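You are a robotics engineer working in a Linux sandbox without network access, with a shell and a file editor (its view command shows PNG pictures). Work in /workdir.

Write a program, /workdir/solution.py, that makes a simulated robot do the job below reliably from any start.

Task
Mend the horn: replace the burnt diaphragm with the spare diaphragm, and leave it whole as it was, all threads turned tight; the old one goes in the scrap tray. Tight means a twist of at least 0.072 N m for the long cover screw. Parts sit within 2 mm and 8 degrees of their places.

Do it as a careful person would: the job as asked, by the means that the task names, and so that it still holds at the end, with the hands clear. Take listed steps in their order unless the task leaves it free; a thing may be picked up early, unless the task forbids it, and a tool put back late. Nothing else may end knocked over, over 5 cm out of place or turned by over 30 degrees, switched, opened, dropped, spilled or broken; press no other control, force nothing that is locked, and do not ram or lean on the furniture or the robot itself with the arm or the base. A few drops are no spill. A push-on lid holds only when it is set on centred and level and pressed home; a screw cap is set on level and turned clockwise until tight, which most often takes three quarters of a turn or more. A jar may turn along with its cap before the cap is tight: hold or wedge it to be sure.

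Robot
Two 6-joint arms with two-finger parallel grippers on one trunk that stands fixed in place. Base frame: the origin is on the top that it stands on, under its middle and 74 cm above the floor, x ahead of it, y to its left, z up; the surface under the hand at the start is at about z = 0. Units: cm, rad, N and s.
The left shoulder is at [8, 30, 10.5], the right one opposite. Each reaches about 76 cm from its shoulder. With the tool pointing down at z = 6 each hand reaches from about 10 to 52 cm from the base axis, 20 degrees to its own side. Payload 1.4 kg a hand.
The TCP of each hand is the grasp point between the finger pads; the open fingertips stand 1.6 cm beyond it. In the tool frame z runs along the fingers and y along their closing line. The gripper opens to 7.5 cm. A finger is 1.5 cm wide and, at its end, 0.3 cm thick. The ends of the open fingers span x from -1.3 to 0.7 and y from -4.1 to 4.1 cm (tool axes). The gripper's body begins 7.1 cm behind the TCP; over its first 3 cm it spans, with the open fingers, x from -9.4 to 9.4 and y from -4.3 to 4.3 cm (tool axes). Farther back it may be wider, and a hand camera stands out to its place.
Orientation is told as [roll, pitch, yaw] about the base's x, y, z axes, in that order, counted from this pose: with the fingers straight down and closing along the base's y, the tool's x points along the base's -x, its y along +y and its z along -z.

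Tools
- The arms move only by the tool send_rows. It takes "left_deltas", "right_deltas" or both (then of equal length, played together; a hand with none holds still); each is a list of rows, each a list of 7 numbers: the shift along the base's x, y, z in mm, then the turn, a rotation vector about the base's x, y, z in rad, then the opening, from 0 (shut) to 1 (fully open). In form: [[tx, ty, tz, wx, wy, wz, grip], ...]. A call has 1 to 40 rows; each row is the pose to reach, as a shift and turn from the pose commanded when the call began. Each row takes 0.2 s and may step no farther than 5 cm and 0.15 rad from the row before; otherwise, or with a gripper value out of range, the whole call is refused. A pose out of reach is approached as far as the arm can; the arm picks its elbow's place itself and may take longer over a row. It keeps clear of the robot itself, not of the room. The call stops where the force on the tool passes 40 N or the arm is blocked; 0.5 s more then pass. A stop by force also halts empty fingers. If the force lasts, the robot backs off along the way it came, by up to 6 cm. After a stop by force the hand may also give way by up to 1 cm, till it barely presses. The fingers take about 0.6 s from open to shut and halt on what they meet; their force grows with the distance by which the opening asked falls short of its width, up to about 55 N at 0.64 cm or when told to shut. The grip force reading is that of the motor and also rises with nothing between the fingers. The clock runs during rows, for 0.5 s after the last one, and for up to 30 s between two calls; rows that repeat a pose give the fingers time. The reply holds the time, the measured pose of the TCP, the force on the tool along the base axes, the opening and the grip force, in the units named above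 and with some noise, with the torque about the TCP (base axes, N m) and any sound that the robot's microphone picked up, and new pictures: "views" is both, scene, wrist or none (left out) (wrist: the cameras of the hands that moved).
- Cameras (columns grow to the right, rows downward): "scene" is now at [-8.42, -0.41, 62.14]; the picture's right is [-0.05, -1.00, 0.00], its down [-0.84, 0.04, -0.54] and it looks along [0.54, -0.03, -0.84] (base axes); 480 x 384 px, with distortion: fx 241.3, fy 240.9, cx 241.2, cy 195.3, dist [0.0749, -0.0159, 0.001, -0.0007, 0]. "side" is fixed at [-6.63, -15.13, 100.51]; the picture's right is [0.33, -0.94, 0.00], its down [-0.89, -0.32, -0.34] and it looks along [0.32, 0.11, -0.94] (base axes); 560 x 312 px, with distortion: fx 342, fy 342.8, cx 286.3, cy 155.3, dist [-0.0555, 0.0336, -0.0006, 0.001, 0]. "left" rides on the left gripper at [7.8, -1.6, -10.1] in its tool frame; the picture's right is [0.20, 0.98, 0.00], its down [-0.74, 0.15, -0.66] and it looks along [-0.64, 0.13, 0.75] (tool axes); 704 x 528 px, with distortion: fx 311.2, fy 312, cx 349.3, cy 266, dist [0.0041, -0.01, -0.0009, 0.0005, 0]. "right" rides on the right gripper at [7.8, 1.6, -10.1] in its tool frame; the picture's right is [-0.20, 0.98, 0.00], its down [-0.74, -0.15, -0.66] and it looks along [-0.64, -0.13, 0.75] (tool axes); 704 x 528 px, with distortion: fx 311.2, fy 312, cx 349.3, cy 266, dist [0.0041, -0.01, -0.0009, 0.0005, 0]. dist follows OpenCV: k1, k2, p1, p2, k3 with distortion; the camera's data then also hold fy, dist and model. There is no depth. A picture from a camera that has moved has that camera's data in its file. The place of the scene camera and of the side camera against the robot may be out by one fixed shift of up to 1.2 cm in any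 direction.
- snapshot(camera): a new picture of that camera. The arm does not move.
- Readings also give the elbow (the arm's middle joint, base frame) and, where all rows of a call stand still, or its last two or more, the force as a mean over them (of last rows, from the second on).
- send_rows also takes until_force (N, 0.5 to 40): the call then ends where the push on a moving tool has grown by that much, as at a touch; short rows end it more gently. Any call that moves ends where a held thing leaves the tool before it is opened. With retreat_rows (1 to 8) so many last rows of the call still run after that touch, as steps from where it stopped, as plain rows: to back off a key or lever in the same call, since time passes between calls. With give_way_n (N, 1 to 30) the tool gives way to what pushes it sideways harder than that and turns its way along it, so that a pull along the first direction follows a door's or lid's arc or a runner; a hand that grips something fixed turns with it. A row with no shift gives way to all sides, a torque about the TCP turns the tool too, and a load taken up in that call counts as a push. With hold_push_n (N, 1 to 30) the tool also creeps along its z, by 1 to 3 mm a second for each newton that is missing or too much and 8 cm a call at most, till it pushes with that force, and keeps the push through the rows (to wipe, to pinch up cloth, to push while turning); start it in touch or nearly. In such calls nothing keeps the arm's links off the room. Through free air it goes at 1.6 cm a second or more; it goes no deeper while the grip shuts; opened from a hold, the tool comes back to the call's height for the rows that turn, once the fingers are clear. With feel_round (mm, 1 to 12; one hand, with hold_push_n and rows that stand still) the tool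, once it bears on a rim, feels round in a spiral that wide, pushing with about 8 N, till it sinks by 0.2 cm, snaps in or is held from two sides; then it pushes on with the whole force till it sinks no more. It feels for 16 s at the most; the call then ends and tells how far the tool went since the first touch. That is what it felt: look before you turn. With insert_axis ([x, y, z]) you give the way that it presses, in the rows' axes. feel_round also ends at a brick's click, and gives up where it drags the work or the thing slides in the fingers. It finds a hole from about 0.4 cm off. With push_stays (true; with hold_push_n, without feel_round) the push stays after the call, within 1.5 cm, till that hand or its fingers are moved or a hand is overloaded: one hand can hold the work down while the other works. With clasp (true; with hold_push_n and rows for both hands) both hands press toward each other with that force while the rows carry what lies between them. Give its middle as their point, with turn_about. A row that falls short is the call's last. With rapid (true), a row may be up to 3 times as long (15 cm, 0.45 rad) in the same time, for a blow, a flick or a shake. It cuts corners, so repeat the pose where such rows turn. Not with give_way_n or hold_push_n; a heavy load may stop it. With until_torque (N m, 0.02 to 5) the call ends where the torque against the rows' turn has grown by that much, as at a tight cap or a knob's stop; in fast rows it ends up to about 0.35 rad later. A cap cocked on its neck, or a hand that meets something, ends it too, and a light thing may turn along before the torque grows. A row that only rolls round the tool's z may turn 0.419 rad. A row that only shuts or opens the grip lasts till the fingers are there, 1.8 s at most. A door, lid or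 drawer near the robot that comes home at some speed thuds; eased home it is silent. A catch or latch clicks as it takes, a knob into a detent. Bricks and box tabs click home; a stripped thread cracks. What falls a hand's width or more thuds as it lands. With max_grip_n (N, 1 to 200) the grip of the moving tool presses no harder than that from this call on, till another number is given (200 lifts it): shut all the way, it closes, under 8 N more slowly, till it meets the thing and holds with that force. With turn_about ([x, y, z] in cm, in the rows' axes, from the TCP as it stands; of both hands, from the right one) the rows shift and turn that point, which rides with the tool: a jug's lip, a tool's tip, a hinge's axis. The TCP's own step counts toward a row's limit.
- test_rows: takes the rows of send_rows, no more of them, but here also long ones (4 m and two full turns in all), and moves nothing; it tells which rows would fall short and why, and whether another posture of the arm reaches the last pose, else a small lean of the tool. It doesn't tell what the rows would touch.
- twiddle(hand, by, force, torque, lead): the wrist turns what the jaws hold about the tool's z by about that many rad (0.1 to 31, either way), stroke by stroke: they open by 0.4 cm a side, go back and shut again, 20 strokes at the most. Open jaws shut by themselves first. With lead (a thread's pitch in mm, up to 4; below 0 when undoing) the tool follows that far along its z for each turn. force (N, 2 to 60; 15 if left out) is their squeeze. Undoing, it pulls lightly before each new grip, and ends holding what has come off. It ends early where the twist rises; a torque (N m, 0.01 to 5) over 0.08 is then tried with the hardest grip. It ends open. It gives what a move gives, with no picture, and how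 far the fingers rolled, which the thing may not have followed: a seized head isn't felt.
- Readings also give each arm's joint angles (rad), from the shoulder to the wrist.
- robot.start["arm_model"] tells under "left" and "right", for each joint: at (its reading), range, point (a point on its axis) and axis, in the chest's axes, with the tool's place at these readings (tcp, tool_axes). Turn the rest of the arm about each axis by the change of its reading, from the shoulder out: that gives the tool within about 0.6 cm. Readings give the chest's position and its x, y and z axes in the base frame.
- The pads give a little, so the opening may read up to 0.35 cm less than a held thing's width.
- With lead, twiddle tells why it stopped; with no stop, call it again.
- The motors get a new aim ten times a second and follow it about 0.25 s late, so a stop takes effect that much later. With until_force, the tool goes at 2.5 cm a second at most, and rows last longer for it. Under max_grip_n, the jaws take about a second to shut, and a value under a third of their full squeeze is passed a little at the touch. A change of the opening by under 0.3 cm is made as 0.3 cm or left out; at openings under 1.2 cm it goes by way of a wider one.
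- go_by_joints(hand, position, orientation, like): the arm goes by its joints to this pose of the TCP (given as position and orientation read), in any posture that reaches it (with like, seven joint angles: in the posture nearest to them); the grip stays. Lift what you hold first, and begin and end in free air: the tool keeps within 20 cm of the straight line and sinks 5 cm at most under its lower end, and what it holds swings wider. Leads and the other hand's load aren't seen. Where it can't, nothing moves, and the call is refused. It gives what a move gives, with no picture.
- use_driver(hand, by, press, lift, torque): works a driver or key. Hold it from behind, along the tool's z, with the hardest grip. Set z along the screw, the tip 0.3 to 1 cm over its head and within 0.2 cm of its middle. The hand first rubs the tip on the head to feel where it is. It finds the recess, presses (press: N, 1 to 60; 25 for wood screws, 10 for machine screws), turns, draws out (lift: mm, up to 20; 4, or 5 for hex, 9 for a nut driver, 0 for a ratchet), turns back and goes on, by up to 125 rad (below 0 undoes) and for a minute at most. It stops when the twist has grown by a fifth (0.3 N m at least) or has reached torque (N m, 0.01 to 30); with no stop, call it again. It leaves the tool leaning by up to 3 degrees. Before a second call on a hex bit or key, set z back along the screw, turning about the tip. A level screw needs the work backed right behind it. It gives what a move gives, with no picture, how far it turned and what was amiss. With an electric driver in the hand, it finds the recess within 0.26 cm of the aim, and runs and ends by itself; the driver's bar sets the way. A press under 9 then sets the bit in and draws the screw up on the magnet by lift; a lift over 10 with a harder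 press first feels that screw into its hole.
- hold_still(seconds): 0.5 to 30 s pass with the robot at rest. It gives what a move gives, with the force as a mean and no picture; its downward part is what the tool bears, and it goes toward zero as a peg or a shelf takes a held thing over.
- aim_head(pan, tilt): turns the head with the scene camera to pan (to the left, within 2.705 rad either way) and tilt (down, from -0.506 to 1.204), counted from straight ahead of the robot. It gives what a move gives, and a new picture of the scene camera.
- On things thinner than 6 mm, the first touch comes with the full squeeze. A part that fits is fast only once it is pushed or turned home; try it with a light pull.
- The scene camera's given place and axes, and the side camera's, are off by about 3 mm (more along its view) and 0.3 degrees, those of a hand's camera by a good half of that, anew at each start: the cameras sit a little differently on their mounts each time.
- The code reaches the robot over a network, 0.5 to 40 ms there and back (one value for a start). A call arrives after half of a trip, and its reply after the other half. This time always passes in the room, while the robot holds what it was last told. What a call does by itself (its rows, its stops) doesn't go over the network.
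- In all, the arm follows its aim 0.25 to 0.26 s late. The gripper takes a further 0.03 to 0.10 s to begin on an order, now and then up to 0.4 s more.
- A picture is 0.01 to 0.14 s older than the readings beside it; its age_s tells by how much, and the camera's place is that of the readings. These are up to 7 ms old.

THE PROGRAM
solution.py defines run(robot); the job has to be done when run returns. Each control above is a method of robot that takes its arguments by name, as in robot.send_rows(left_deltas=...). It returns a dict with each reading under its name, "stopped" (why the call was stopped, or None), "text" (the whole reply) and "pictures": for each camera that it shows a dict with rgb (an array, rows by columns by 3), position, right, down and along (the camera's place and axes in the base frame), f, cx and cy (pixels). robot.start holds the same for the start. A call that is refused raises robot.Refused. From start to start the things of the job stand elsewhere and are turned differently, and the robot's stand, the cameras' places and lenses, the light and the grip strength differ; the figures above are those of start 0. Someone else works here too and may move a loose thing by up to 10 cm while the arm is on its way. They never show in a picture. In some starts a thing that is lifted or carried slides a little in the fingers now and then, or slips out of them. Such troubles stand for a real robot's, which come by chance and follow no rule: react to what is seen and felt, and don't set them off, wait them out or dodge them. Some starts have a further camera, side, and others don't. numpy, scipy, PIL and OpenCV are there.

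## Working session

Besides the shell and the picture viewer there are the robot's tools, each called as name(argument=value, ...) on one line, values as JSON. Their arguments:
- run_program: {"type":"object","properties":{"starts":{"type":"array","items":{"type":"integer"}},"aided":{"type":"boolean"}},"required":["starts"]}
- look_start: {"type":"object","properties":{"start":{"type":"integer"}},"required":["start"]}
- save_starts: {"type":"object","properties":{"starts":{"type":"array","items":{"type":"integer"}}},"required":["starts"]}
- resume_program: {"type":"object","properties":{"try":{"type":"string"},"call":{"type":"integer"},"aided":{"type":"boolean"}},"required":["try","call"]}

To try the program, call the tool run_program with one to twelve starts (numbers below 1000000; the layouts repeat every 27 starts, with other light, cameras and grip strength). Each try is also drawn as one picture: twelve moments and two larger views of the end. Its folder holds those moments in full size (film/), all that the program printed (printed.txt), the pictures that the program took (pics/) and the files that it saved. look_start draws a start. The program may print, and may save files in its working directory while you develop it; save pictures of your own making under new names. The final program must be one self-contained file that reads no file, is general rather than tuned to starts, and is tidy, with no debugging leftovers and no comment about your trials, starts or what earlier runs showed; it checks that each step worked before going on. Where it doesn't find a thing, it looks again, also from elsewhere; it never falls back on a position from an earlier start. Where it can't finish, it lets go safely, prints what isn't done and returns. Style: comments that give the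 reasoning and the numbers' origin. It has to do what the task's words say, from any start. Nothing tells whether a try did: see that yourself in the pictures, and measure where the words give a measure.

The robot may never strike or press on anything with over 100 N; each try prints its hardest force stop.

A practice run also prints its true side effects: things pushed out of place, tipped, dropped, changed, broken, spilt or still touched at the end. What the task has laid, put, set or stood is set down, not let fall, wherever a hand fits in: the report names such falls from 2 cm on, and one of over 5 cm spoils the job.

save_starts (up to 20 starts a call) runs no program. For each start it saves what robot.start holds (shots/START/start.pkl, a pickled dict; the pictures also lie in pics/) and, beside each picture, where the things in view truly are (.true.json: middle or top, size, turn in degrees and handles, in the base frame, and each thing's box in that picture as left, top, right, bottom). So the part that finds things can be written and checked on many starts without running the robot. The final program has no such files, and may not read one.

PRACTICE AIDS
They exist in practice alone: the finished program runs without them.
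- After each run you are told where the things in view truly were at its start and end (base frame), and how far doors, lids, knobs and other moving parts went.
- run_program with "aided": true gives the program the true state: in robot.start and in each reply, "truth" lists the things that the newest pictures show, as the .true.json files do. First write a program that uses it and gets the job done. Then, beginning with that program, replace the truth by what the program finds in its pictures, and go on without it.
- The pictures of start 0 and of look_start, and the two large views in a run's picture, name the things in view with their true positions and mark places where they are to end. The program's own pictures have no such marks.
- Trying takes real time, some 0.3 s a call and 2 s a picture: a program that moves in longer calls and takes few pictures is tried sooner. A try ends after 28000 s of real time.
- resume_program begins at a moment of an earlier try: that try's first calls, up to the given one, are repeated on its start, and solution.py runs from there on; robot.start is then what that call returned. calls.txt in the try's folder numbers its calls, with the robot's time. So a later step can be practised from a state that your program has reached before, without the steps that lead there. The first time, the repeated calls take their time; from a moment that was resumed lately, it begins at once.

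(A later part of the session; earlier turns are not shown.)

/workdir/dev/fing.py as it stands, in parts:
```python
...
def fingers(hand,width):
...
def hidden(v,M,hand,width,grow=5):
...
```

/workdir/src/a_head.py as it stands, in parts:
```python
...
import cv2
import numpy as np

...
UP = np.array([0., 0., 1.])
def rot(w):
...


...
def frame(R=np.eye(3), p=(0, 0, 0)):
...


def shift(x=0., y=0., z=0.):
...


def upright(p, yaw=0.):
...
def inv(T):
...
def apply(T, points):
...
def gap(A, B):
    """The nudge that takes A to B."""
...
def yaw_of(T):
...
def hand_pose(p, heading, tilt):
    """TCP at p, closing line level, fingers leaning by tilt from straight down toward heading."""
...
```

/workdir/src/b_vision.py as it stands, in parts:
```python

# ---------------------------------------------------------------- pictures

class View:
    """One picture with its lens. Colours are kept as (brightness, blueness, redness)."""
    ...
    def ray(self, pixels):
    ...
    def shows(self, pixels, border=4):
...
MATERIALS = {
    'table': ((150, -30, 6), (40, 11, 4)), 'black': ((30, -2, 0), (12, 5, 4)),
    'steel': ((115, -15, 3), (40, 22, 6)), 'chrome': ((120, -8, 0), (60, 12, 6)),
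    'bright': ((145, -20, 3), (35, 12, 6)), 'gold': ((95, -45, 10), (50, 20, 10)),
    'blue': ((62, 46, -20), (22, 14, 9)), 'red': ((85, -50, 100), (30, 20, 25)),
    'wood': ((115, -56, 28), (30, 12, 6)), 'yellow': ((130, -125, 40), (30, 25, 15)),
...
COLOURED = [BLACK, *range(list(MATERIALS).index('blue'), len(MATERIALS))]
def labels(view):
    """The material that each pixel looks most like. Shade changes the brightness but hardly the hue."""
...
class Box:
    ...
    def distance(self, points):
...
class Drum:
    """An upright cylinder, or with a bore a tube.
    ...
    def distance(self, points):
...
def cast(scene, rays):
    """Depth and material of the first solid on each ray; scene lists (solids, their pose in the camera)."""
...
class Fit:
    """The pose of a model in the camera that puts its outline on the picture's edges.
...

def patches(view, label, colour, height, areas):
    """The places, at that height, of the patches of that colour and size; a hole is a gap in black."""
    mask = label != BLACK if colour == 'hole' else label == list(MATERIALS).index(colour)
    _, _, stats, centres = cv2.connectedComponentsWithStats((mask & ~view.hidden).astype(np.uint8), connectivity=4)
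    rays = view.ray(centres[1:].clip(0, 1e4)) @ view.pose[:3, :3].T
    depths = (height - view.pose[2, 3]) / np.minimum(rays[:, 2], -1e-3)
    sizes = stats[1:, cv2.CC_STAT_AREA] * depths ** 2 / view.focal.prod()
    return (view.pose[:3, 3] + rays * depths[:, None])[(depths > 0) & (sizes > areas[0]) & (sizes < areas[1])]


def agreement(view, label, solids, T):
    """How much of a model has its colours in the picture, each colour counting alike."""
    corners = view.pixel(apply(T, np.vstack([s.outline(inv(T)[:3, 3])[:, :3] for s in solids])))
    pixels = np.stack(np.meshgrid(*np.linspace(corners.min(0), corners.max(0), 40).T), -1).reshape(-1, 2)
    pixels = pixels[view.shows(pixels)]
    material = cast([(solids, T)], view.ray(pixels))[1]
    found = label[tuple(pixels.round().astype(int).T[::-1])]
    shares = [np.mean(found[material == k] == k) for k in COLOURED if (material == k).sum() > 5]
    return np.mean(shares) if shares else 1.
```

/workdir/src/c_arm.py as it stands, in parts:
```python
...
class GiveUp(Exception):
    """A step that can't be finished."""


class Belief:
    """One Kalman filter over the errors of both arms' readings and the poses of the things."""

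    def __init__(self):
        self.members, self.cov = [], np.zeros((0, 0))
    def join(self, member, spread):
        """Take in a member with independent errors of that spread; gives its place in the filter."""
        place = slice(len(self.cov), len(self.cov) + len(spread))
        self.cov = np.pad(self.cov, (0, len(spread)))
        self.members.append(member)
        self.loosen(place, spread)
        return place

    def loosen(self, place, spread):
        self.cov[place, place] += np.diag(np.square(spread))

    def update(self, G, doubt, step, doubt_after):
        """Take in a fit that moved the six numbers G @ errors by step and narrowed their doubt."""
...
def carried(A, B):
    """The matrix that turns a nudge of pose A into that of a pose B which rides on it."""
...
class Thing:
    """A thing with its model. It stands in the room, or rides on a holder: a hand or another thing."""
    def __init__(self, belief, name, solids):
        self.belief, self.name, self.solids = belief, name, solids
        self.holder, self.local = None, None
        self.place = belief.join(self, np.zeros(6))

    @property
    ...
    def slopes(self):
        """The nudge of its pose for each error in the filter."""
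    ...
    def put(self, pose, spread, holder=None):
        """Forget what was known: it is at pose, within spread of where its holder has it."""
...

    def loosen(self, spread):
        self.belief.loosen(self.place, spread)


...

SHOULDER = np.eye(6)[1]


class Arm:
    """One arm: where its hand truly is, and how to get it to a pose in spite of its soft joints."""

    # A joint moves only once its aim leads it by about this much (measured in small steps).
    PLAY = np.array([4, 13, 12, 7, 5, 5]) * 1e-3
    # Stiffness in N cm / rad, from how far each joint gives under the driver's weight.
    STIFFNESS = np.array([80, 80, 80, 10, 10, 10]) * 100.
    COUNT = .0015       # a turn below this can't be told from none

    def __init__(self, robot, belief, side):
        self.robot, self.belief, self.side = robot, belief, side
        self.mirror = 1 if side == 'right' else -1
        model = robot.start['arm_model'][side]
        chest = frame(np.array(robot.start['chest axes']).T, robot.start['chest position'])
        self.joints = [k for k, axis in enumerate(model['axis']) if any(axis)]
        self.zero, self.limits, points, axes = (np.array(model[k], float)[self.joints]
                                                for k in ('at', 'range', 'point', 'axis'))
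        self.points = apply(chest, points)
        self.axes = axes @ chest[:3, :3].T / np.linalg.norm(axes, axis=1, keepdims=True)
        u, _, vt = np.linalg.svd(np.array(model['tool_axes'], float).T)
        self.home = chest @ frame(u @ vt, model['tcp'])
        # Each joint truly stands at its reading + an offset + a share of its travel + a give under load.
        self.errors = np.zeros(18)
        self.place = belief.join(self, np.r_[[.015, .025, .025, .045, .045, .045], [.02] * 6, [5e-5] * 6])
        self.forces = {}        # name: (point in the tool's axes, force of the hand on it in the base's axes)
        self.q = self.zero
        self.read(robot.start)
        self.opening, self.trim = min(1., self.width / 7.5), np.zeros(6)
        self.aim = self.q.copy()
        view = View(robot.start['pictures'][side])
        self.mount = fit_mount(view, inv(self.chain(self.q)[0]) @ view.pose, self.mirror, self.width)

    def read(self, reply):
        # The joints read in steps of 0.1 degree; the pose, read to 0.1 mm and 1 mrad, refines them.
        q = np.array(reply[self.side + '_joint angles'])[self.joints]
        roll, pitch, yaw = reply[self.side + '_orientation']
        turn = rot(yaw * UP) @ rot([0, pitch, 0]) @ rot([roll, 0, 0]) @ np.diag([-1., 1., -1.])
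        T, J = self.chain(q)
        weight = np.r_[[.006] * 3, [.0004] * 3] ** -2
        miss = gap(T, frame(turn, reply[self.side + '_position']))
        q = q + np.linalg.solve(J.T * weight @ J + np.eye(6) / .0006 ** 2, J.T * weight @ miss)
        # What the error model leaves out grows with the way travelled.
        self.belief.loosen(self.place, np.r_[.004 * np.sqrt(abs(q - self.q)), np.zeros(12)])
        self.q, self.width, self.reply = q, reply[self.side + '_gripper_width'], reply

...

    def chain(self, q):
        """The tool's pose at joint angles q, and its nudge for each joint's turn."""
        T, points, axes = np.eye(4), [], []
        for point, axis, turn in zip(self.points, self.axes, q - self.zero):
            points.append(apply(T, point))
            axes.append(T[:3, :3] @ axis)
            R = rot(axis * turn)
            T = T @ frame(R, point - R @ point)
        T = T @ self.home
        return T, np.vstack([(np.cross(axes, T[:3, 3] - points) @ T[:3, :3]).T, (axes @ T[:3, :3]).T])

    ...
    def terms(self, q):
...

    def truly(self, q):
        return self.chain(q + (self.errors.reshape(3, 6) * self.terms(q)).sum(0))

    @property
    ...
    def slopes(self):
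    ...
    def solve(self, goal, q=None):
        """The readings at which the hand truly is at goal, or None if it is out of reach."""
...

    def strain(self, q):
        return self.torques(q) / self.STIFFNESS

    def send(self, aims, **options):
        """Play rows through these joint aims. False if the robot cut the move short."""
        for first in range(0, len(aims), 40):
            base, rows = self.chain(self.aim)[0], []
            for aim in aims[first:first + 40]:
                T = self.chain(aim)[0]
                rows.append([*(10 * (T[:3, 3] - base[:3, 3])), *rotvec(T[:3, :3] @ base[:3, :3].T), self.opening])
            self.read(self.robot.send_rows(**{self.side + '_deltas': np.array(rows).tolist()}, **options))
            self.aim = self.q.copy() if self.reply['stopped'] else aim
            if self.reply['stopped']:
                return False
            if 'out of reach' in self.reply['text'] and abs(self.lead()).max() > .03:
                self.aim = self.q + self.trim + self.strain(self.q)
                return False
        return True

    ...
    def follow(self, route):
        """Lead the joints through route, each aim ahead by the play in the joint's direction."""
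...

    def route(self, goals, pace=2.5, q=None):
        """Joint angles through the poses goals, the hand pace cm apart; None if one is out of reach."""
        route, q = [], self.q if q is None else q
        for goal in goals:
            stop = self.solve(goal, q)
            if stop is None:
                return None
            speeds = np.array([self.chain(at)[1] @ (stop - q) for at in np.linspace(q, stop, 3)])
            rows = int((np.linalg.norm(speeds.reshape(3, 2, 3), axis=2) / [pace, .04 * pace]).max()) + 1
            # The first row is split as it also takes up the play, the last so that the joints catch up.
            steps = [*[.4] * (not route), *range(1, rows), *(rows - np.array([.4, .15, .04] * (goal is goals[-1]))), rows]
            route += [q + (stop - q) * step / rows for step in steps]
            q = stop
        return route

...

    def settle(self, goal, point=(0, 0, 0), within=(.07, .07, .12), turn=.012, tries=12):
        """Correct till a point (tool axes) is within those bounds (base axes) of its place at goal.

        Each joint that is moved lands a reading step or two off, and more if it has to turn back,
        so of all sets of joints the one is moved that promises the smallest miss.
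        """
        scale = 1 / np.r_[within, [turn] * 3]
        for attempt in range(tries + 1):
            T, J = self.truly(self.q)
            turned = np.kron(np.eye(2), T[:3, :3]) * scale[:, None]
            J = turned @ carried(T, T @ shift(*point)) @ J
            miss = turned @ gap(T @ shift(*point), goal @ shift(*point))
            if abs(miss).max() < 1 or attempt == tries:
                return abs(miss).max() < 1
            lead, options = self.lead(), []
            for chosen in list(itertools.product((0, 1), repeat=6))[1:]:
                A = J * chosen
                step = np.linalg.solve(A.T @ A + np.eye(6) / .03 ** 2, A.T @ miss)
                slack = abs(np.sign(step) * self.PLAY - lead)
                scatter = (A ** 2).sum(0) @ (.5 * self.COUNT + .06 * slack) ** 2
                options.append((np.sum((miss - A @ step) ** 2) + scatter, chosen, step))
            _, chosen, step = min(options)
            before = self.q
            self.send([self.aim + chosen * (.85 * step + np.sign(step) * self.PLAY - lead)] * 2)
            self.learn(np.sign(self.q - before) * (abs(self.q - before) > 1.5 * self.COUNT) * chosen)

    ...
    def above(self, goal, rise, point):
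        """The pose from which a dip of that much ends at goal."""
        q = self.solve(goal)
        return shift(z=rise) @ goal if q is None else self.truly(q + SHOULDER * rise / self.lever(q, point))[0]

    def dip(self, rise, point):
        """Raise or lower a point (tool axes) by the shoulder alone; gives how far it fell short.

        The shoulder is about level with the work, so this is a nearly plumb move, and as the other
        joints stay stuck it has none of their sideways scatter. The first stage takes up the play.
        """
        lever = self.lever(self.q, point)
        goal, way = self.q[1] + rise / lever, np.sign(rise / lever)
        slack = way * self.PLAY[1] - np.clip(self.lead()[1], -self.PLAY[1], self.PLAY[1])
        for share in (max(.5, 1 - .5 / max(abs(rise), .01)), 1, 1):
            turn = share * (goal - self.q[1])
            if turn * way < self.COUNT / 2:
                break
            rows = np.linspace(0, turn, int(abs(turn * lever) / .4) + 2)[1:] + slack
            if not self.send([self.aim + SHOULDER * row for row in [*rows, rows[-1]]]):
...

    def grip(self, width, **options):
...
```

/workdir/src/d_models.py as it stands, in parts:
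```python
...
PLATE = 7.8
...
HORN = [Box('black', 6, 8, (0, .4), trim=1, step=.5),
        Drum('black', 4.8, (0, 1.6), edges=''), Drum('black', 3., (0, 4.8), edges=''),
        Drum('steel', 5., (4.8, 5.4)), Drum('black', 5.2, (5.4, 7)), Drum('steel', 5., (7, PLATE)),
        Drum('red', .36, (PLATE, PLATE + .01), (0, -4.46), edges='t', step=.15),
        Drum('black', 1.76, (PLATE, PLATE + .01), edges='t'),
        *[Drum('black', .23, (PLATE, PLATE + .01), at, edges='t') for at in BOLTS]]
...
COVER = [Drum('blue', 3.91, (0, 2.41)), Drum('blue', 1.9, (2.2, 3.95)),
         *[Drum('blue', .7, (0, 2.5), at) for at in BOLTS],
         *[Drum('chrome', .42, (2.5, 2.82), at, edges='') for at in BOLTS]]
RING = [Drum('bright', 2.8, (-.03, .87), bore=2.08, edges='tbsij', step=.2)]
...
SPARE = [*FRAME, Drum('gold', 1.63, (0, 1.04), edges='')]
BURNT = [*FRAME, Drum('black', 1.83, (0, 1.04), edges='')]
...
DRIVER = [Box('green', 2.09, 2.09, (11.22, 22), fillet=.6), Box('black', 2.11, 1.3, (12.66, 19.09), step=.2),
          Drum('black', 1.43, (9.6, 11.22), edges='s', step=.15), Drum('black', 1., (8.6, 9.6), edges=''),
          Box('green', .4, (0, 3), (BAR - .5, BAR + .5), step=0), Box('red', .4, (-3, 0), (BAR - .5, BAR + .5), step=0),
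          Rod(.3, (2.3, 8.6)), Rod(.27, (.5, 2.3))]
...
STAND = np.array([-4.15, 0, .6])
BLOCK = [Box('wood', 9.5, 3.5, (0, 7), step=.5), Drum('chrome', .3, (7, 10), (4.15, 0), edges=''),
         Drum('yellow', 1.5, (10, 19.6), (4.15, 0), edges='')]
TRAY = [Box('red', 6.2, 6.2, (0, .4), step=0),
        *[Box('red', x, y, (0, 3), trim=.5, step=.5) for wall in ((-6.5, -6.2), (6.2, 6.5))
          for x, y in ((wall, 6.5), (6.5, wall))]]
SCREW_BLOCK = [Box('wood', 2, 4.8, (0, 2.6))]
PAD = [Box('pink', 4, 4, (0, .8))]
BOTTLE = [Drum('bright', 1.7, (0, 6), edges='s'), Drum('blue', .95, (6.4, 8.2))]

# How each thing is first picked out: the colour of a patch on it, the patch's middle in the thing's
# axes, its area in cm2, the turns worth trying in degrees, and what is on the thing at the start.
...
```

```bash
cd /workdir && python - <<'E'
p='src/c_arm.py'; s=open(p).read()

s=s.replace('''    """A step that can't be finished."""

''','''    """A step that can't be finished."""


class Dropped(GiveUp):
    """A held thing has left the fingers."""

''')

s=s.replace('''        self.holder, self.local = None, None
        self.place = belief.join(self, np.zeros(6))
''','''        self.corners = np.vstack([solid.corners() for solid in solids])
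        self.holder, self.local = None, None
        self.place = belief.join(self, np.zeros(6))
''')

s=s.replace('''    def loosen(self, spread):
        self.belief.loosen(self.place, spread)
''','''    def loosen(self, spread, axes=None):
        """Allow for a move of that spread, in its own axes or in those of the pose axes."""
        turned = np.eye(6) if axes is None else carried(axes, self.pose)
        self.belief.cov[self.place, self.place] += turned * np.square(spread) @ turned.T
''')
s=s.replace('''        self.members.append(member)
        self.loosen(place, spread)
        return place

    def loosen(self, place, spread):
        self.cov[place, place] += np.diag(np.square(spread))
''','''        self.cov[place, place] = np.diag(np.square(spread))
        self.members.append(member)
        return place
''')
s=s.replace('''        self.belief.loosen(self.place, np.r_[.004 * np.sqrt(abs(q - self.q)), np.zeros(12)])
''','''        self.belief.cov[self.place, self.place] += np.diag(np.r_[.004 ** 2 * abs(q - self.q), np.zeros(12)])
''')

s=s.replace('''SHOULDER = np.eye(6)[1]

''','''SHOULDER = np.eye(6)[1]
PINCH = np.array([0, 0, 1.2])       # the middle of the finger pads in the tool's axes


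def hand_spheres(mirror, width, tips):
    """Spheres (x, y, z, radius in the tool's axes) that fill fingers, body, camera and wrist."""
    spheres = [(x, y, -8.7, 1.7) for x in (-7.8, -5.4, -3, -.8) for y in (-2.8, 0, 2.8)]
    spheres += [(7.8, 1.6 * mirror, -10.1, 3), (3.5, 0, -12, 2.5), (-4.4, 0, -12.5, 4.5), (-4.4, 0, -17, 5.5)]
    for z in (1.6, -.6, -2.6, -4.6, -6.4)[0 if tips else 1:]:
        # A finger is a wedge that widens by 0.93 cm and thickens by 0.27 cm for each cm from its tip.
        back, radius = -.8 - .93 * (1.8 - z), .15 + .135 * (1.8 - z)
        spheres += [(x, side * (width / 2 + radius), z, radius) for side in (-1, 1)
                    for x in np.linspace(back + radius, .7 - radius, int(-back / 2) + 2)]
    return np.array(spheres)

''')

s=s.replace('''        self.q = self.zero
        self.read''','''        self.held, self.held_width = None, 0.
        self.q = self.zero
        self.read''')

s=s.replace('''    def chain(self, q):
        """The tool's pose at joint angles q, and its nudge for each joint's turn."""
        T, points, axes = np.eye(4), [], []
        for point, axis, turn in zip(self.points, self.axes, q - self.zero):
            points.append(apply(T, point))
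            axes.append(T[:3, :3] @ axis)
            R = rot(axis * turn)
            T = T @ frame(R, point - R @ point)
        T = T @ self.home
        return T,''','''    def links(self, q):
        """The tool's pose at joint angles q, and a point and the axis of each joint."""
        T, points, axes = np.eye(4), [], []
        for point, axis, turn in zip(self.points, self.axes, q - self.zero):
            points.append(apply(T, point))
            axes.append(T[:3, :3] @ axis)
            R = rot(axis * turn)
            T = T @ frame(R, point - R @ point)
        return T @ self.home, np.array(points), np.array(axes)

    def chain(self, q):
        """The tool's pose at joint angles q, and its nudge for each joint's turn."""
        T, points, axes = self.links(q)
        return T,''')

s=s.replace('''    def truly(self, q):
        return self.chain(q + (self.errors.reshape(3, 6) * self.terms(q)).sum(0))
''','''    def angles(self, q):
        return q + (self.errors.reshape(3, 6) * self.terms(q)).sum(0)

    def truly(self, q):
        return self.chain(self.angles(q))
''')

s=s.replace('''    def strain(self, q):''','''    def bearing(self, point):
        """The heading from the arm's foot to a point."""
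        return np.arctan2(point[1] - self.points[0, 1], point[0] - self.points[0, 0])

    def folded(self, bearing):
        """Readings with the hand 18 cm out and 28 cm up, leaning by 45 degrees: above all on the table."""
        return np.array([bearing, -.68, 1.75, 1.29, np.pi / 2, 0])

    def reach(self, goal):
        """Like solve, but whatever the arm's present posture."""
        return self.solve(goal, self.folded(self.bearing(goal[:3, 3])))

    def spheres(self, q, hand, upper_arm=False):
        """The spheres of hand, and spheres along the arm, in the base's axes."""
        T, joints, _ = self.links(self.angles(q))
        arm = [np.linspace(joints[k], joints[k + 1], 7) for k in ((1, 2) if upper_arm else (2,))]
        return np.vstack([np.c_[apply(T, hand[:, :3]), hand[:, 3]], np.c_[np.vstack(arm), [5.] * 7 * len(arm)]])

    def hand(self, load=True):
        spheres = hand_spheres(self.mirror, self.width, True)
        if self.held and load:
            corners = apply(self.held.local, self.held.corners)
            spheres = np.vstack([spheres, np.c_[corners, np.zeros(len(corners))]])
        return spheres

    def strain(self, q):''')

s=s.replace('''            if self.reply['stopped']:
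                return False
''','''            if self.held and self.width < self.held_width - .8:
                raise Dropped(f'the {self.held.name} slipped out of the {self.side} hand')
            if self.reply['stopped']:
                return False
''')

a=s.index('    def route(self, goals'); b=s.index('    def settle(')
s=s[:a]+'''    def glide(self, stops, pace=2.5):
        """Move through these readings, the hand pace cm a row at most."""
        route, q = [], self.q
        for stop in stops:
            speeds = np.array([self.chain(at)[1] @ (stop - q) for at in np.linspace(q, stop, 3)])
            rows = int((np.linalg.norm(speeds.reshape(3, 2, 3), axis=2) / [pace, .04 * pace]).max()) + 1
            # The first row is split as it also takes up the play, the last so that the joints catch up.
            steps = [.4, *range(1, rows), *(rows - np.array([.4, .15, .04, 0]))]
            route += [q + (stop - q) * step / rows for step in steps]
            q = stop
        return self.follow(route)

    def go(self, goal, pace=1.5):
        """A short move to a pose."""
        stop = self.solve(goal)
        if stop is None:
            raise GiveUp(f'the {self.side} hand can not reach {goal[:3, 3].round(1)}')
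        return self.glide([stop], pace)

'''+s[b:]
s=s.replace('''        q = self.solve(goal)
        return shift(z=rise) @ goal if q''','''        q = self.reach(goal)
        return shift(z=rise) @ goal if q''')
s=s.replace('''        for share in (max(.5, 1 - .5 / max(abs(rise), .01)), 1, 1):''','''        for share in (max(.5, 1 - .5 / max(abs(rise), .01)), .7, 1):''')
open(p,'w').write(s)

p='src/d_models.py'; s=open(p).read()
a=s.index('# How each thing is first picked out')
s=s[:a]+'''MODELS = {'horn': HORN, 'cover': COVER, 'ring': RING, 'burnt diaphragm': BURNT, 'spare diaphragm': SPARE,
          'driver': DRIVER, 'tool block': BLOCK, 'scrap tray': TRAY, 'screw block': SCREW_BLOCK,
          'pad': PAD, 'bottle': BOTTLE}

# How a thing is picked out where its place isn't known: the colour of a patch on it, the patch's
# middle in the thing's axes, its area in cm2, and the turns in degrees from which a fit is tried.
SIGNS = {
    'horn': ('blue', (0, 0, 10), (20, 110), (-30, 0, 30)),
    'tool block': ('green', STAND + 16.5 * UP, (8, 90), (-60, -40, -20, 0, 20, 40, 60)),
    'scrap tray': ('red', (0, 0, 1.5), (50, 260), (-30, 0, 30)),
    'screw block': ('wood', (0, 0, 1.5), (20, 80), (-60, -30, 0, 30, 60, 90)),
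    'pad': ('pink', (0, 0, .6), (20, 90), (-30, 0, 30)),
    'bottle': ('blue', (0, 0, 7.5), (1.5, 9), (0,)),
    'cover': ('blue', (0, 0, 2), (20, 110), (-40, 0, 40)),
    'spare diaphragm': ('black', (0, 0, .8), (4, 45), range(0, 360, 45)),
    'burnt diaphragm': ('black', (0, 0, .8), (12, 45), range(0, 360, 45))}

# The robot's own fixed parts: the post of the head with its flange, and the foot of each arm.
FIXTURES = [Drum('black', 3.5, (0, 70)), Drum('black', 6, (0, 2)),
            Drum('black', 5.5, (0, 15), (6, 30)), Drum('black', 5.5, (0, 15), (6, -30))]
'''
open(p,'w').write(s)

p='src/b_vision.py'; s=open(p).read()
a=s.index('def patches(')
s=s[:a]+'''def patches(view, label, colour, height, areas):
    """The places, at that height, of the patches of that colour and size."""
    mask = (label == list(MATERIALS).index(colour)) & ~view.hidden
    _, _, stats, centres = cv2.connectedComponentsWithStats(mask.astype(np.uint8))
    rays = view.ray(centres[1:]) @ view.pose[:3, :3].T
    depths = (height - view.pose[2, 3]) / np.minimum(rays[:, 2], -1e-3)
    sizes = stats[1:, cv2.CC_STAT_AREA] * depths ** 2 / view.focal.prod()
    return (view.pose[:3, 3] + rays * depths[:, None])[(depths > 0) & (sizes > areas[0]) & (sizes < areas[1])]


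def agreement(view, label, scene):
    """How much of the solids in scene has their colours in the picture, each colour counting alike."""
    corners = view.pixel(np.vstack([apply(T, solid.corners()) for solids, T in scene for solid in solids]))
    pixels = np.stack(np.meshgrid(*np.linspace(corners.min(0), corners.max(0), 40).T), -1).reshape(-1, 2)
    pixels = pixels[view.shows(pixels)]
    material = cast(scene, view.ray(pixels))[1]
    found = label[tuple(pixels.round().astype(int).T[::-1])]
    shares = [np.mean(found[material == k] == k) for k in COLOURED if (material == k).sum() > 5]
    return np.mean(shares) if shares else 1.


def hide_spheres(view, spheres):
    """Mark the part of the picture that these spheres (base axes) cover, with 1 cm to spare."""
    mask, seen = np.zeros(view.hidden.shape, np.uint8), apply(inv(view.pose), spheres[:, :3])
    for point, pixel, radius in zip(seen, view.pixel(seen), spheres[:, 3] + 1):
        if point[2] > max(radius, .6 * np.linalg.norm(point[:2])):
            cv2.circle(mask, pixel.round().astype(int), int(view.focal[0] * radius / point[2]), 1, -1)
    view.hidden |= mask > 0
'''
open(p,'w').write(s)
E
cat > src/e_bench.py <<'E'


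# ---------------------------------------------------------------- finding things and moving among them

FLAT = np.array([0, 0, .02, .003, .003, 0])     # how well a thing on the table keeps to its plane


class Bench:
    """The arms and the things on the table."""

    def __init__(self, robot):
        self.robot, self.belief = robot, Belief()
        self.arms = self.left, self.right = [Arm(robot, self.belief, side) for side in ('left', 'right')]
        self.things = {name: Thing(self.belief, name, solids) for name, solids in MODELS.items()}
        self.horn, self.cover, self.ring, self.burnt, self.spare, self.driver, self.block, self.tray = \
            list(self.things.values())[:8]
        self.false_leads = []

    def known(self, *but):
        return [thing for thing in self.things.values() if thing.local is not None and thing not in but]

    def other(self, arm):
        return self.left if arm is self.right else self.right

    def picture(self, arm):
        view, other = arm.view(), self.other(arm)
        hide_spheres(view, other.spheres(other.q, other.hand(load=False), True))
        return view

    def overview(self):
        """The head camera's picture of the whole table, with the arms swung out of its way."""
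        for arm in self.arms:
            self.travel(arm, arm.folded(-.8 * arm.mirror))
        view = View(self.robot.aim_head(pan=-.15, tilt=.95)['pictures']['scene'])
        for arm in self.arms:
            hide_spheres(view, arm.spheres(arm.q, arm.hand(load=False), True))
        return view

    def fit(self, view, arm, thing, spread=np.zeros(6)):
        """Refine a thing's pose by a picture from that hand, allowing for a move of spread; False if not seen."""
        camera = inv(arm.pose @ arm.mount)
        G = thing.slopes() - carried(arm.pose, thing.pose) @ arm.slopes()
        # The models and the camera's mount are good to about 0.2 mm and 0.1 degree.
        doubt = G @ self.belief.cov @ G.T + np.diag(np.repeat([.02, .002], 3) ** 2 + np.square(spread))
        guess = camera @ thing.pose
        fit = Fit(view, thing.solids, guess, doubt, [(t.solids, camera @ t.pose) for t in self.known(thing)])
        if fit.share < .5 or fit.count < 20:
            return False
        thing.loosen(spread)
        self.belief.update(G, doubt, gap(guess, fit.pose), fit.doubt)
        return True

    def see(self, arm, *things):
        """Take a picture with that hand and refine these things by it; gives those that were seen."""
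        view = self.picture(arm)
        return [thing for thing in things if self.fit(view, arm, thing)]

    def leads(self, view, label, thing):
        """The poses from which a fit of a thing is worth trying."""
        if thing.name in SIGNS:
            colour, spot, areas, turns = SIGNS[thing.name]
            yaw = yaw_of(thing.pose) if thing is self.cover else 0
            leads = [upright(place, yaw + np.radians(turn)) @ shift(*-np.array(spot))
                     for place in patches(view, label, colour, spot[2], areas) for turn in turns]
        else:
            leads = [upright([*thing.pose[:2, 3] + step, 0], yaw_of(thing.pose))
                     for step in itertools.product((0, -4, 4, -8, 8, -12, 12), repeat=2)]
        taken = [t.pose[:2, 3] for t in self.known(thing, self.things['pad']) if t.holder is None]
        taken += [place for t, place in self.false_leads if t is thing]
        return [lead for lead in leads
                if min(np.linalg.norm(lead[:2, 3] - arm.points[0, :2]) for arm in self.arms) < 56
                and all(np.linalg.norm(lead[:2, 3] - place) > 3 for place in taken)]

    def search(self, view, thing):
        """Look all over a picture for a thing that stands on the table; False if it isn't there."""
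        label, camera = labels(view), inv(view.pose)
        riders = [t for t in self.things.values() if t.holder is thing]
        others = [(t.solids, camera @ t.pose) for t in self.known(thing, *riders) if t.holder is None]
        # A diaphragm may lie on the pad or aslant on its edge.
        rest = np.array([0, 0, .5, .12, .12, 0]) if thing in (self.spare, self.burnt) else FLAT
        doubt = np.diag(np.array([1.5, 1.5, .6, .03, .03, .3]) ** 2 + rest ** 2)
        best, pose = .35, None
        for lead in self.leads(view, label, thing):
            T = camera @ lead
            fit = Fit(view, thing.solids, T, doubt, others + [(t.solids, T @ t.local) for t in riders])
            if fit.share > best and fit.count > 15:
                scene = [(thing.solids, fit.pose), *((t.solids, fit.pose @ t.local) for t in riders)]
                rating = fit.share * agreement(view, label, scene)
                if rating > best:
                    best, pose = rating, view.pose @ fit.pose
        if pose is not None:
            # The head camera's place may be out by 1.2 cm, and a hand's as much before its first look.
            thing.put(upright([*pose[:2, 3], 0], yaw_of(pose)), rest + [1.2, 1.2, 0, 0, 0, .1])
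        return pose is not None

    def hunt(self, thing):
        """Find a thing with the head camera or else with the hands', which also see behind the horn."""
        if self.search(self.overview(), thing):
            return
        for swing, arm in itertools.product((1., .4, -.3), self.arms):
            if not arm.held:
                self.travel(arm, arm.folded(swing * arm.mirror) + [0, .14, .05, 0, 0, 0])
                view = self.picture(arm)
                if thing is not self.horn and self.horn in self.known():
                    self.fit(view, arm, self.horn)
                    view.pose = arm.pose @ arm.mount
                if self.search(view, thing):
                    return
        raise GiveUp(f'the {thing.name} is nowhere to be seen')

    def viewpoints(self, arm, thing):
        """Readings from which that hand's camera has a clear sight of a thing, the nearest first."""
        middle = apply(thing.pose, (thing.corners.min(0) + thing.corners.max(0)) / 2)
        others = [(t.solids, t.pose) for t in self.known(thing) if t.holder is not thing]
        for (tilt, back, height), swing in itertools.product(
                ((.3, 2, 11), (.3, 4, 16), (.6, 9, 16), (.6, 13, 22), (.8, 18, 24)), (0, .6, -.6, 1.2, -1.2)):
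            heading = arm.bearing(middle) + swing
            pose = hand_pose([*middle[:2] - back * np.array([np.cos(heading), np.sin(heading)]), height], heading, tilt)
            q, eye = arm.reach(pose), (pose @ arm.mount)[:3, 3]
            if q is not None and self.room(arm, [q])[0] > 3:
                rays = middle + [[2, 0, 0], [-2, 0, 0], [0, 2, 0], [0, -2, 0]] - eye
                if cast([(solids, shift(*-eye) @ T) for solids, T in others], rays)[0].min() > .95:
                    yield q

    def inspect(self, arm, thing):
        """Go and look at a standing thing, and find it again if it isn't where it was."""
        for _ in range(4):
            for q in itertools.islice(self.viewpoints(arm, thing), 2):
                self.travel(arm, q)
                view, before = self.picture(arm), thing.pose
                # A diaphragm's round outline fits at any turn, so its turn is always sought anew.
                if thing not in (self.spare, self.burnt) and self.fit(view, arm, thing):
                    return
                if self.search(view, thing) and self.fit(view, arm, thing):
                    if np.linalg.norm(gap(before, thing.pose)[:2]) < 4:
                        return
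                    break
            else:
                self.false_leads.append((thing, thing.pose[:2, 3]))
                self.hunt(thing)
        raise GiveUp(f'the {thing.name} can not be seen well')

    def room(self, arm, readings, hand=None, ignore=()):
        """At each of these readings, the least distance from the arm and its load to anything else."""
        hand, other = arm.hand() if hand is None else hand, self.other(arm)
        spheres = np.array([arm.spheres(q, hand) for q in readings])
        points, far = spheres[..., :3].reshape(-1, 3), other.spheres(other.q, other.hand(), True)
        # The robot itself keeps its arms about 2 cm farther apart than they need.
        gaps = [points[:, 2], (cdist(points, far[:, :3]) - far[:, 3]).min(1) - 2]
        gaps += [solid.distance(points) for solid in FIXTURES]
        for thing in self.known(arm.held, other.held, *ignore):
            local = apply(inv(thing.pose), points)
            gaps += [solid.distance(local) for solid in thing.solids]
        return (np.min(gaps, 0).reshape(len(readings), -1) - spheres[..., 3]).min(1)

    def way(self, arm, stop):
        """The shortest way to the readings stop that keeps 2 cm from everything, or less only near its ends."""
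        def detours(q):
            return [*(q - SHOULDER * lift for lift in (0, .12, .25, .4)),
                    *(q + share * (arm.folded(q[0]) - q) for share in (.5, 1))]

        ways = [np.array([arm.q, a, b, stop]) for a, b in itertools.product(detours(arm.q), detours(stop))]
        for way in sorted(ways, key=lambda way: np.linalg.norm(np.diff(way[:, :3], axis=0), axis=1).sum()):
            readings = np.vstack([np.linspace(a, b, int(abs(b - a).max() / .05) + 2) for a, b in zip(way, way[1:])])
            room = self.room(arm, readings)
            ends = [room[k] + 15 * abs(readings - readings[k]).max(1) for k in (0, -1)]
            if (room > np.minimum(np.min(ends, 0), 2.2) - .2).all():
                return [b for a, b in zip(way, way[1:]) if (a != b).any()]
        raise GiveUp(f'there is no free way for the {arm.side} arm')

    def travel(self, arm, goal):
        """Move to a pose or to joint readings, round whatever is in the way."""
        stop = goal if goal.shape == (6,) else arm.reach(goal)
        if stop is None:
            raise GiveUp(f'the {arm.side} hand can not reach {goal[:3, 3].round(1)}')
        for _ in range(3):
            if abs(stop - arm.q).max() < .02 or arm.glide(self.way(arm, stop)):
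                return
        raise GiveUp(f'the {arm.side} arm is held up on its way')

    def survey(self):
        """Fold the arms away and find what is on the table."""
        for arm in self.arms:
            # Nothing is known yet, so each arm rises in its own plane with its fingers drawn in.
            arm.grip(1.5)
            arm.glide([arm.q - .45 * SHOULDER, arm.folded(arm.q[0])])
            arm.grip(7.5)
        # The parts' places in the horn and the driver's in its block follow from where those stand.
        for thing, holder, local in ((self.cover, self.horn, shift(z=PLATE)), (self.driver, self.block, shift(*STAND))):
            thing.holder, thing.local = holder, local
        view = self.overview()
E
sed -i 's/^import numpy as np$/import numpy as np\nfrom scipy.spatial.distance import cdist/' src/a_head.py; head -8 src/a_head.py
```

```text
import itertools

import cv2
import numpy as np
from scipy.spatial.distance import cdist


# ---------------------------------------------------------------- geometry
```

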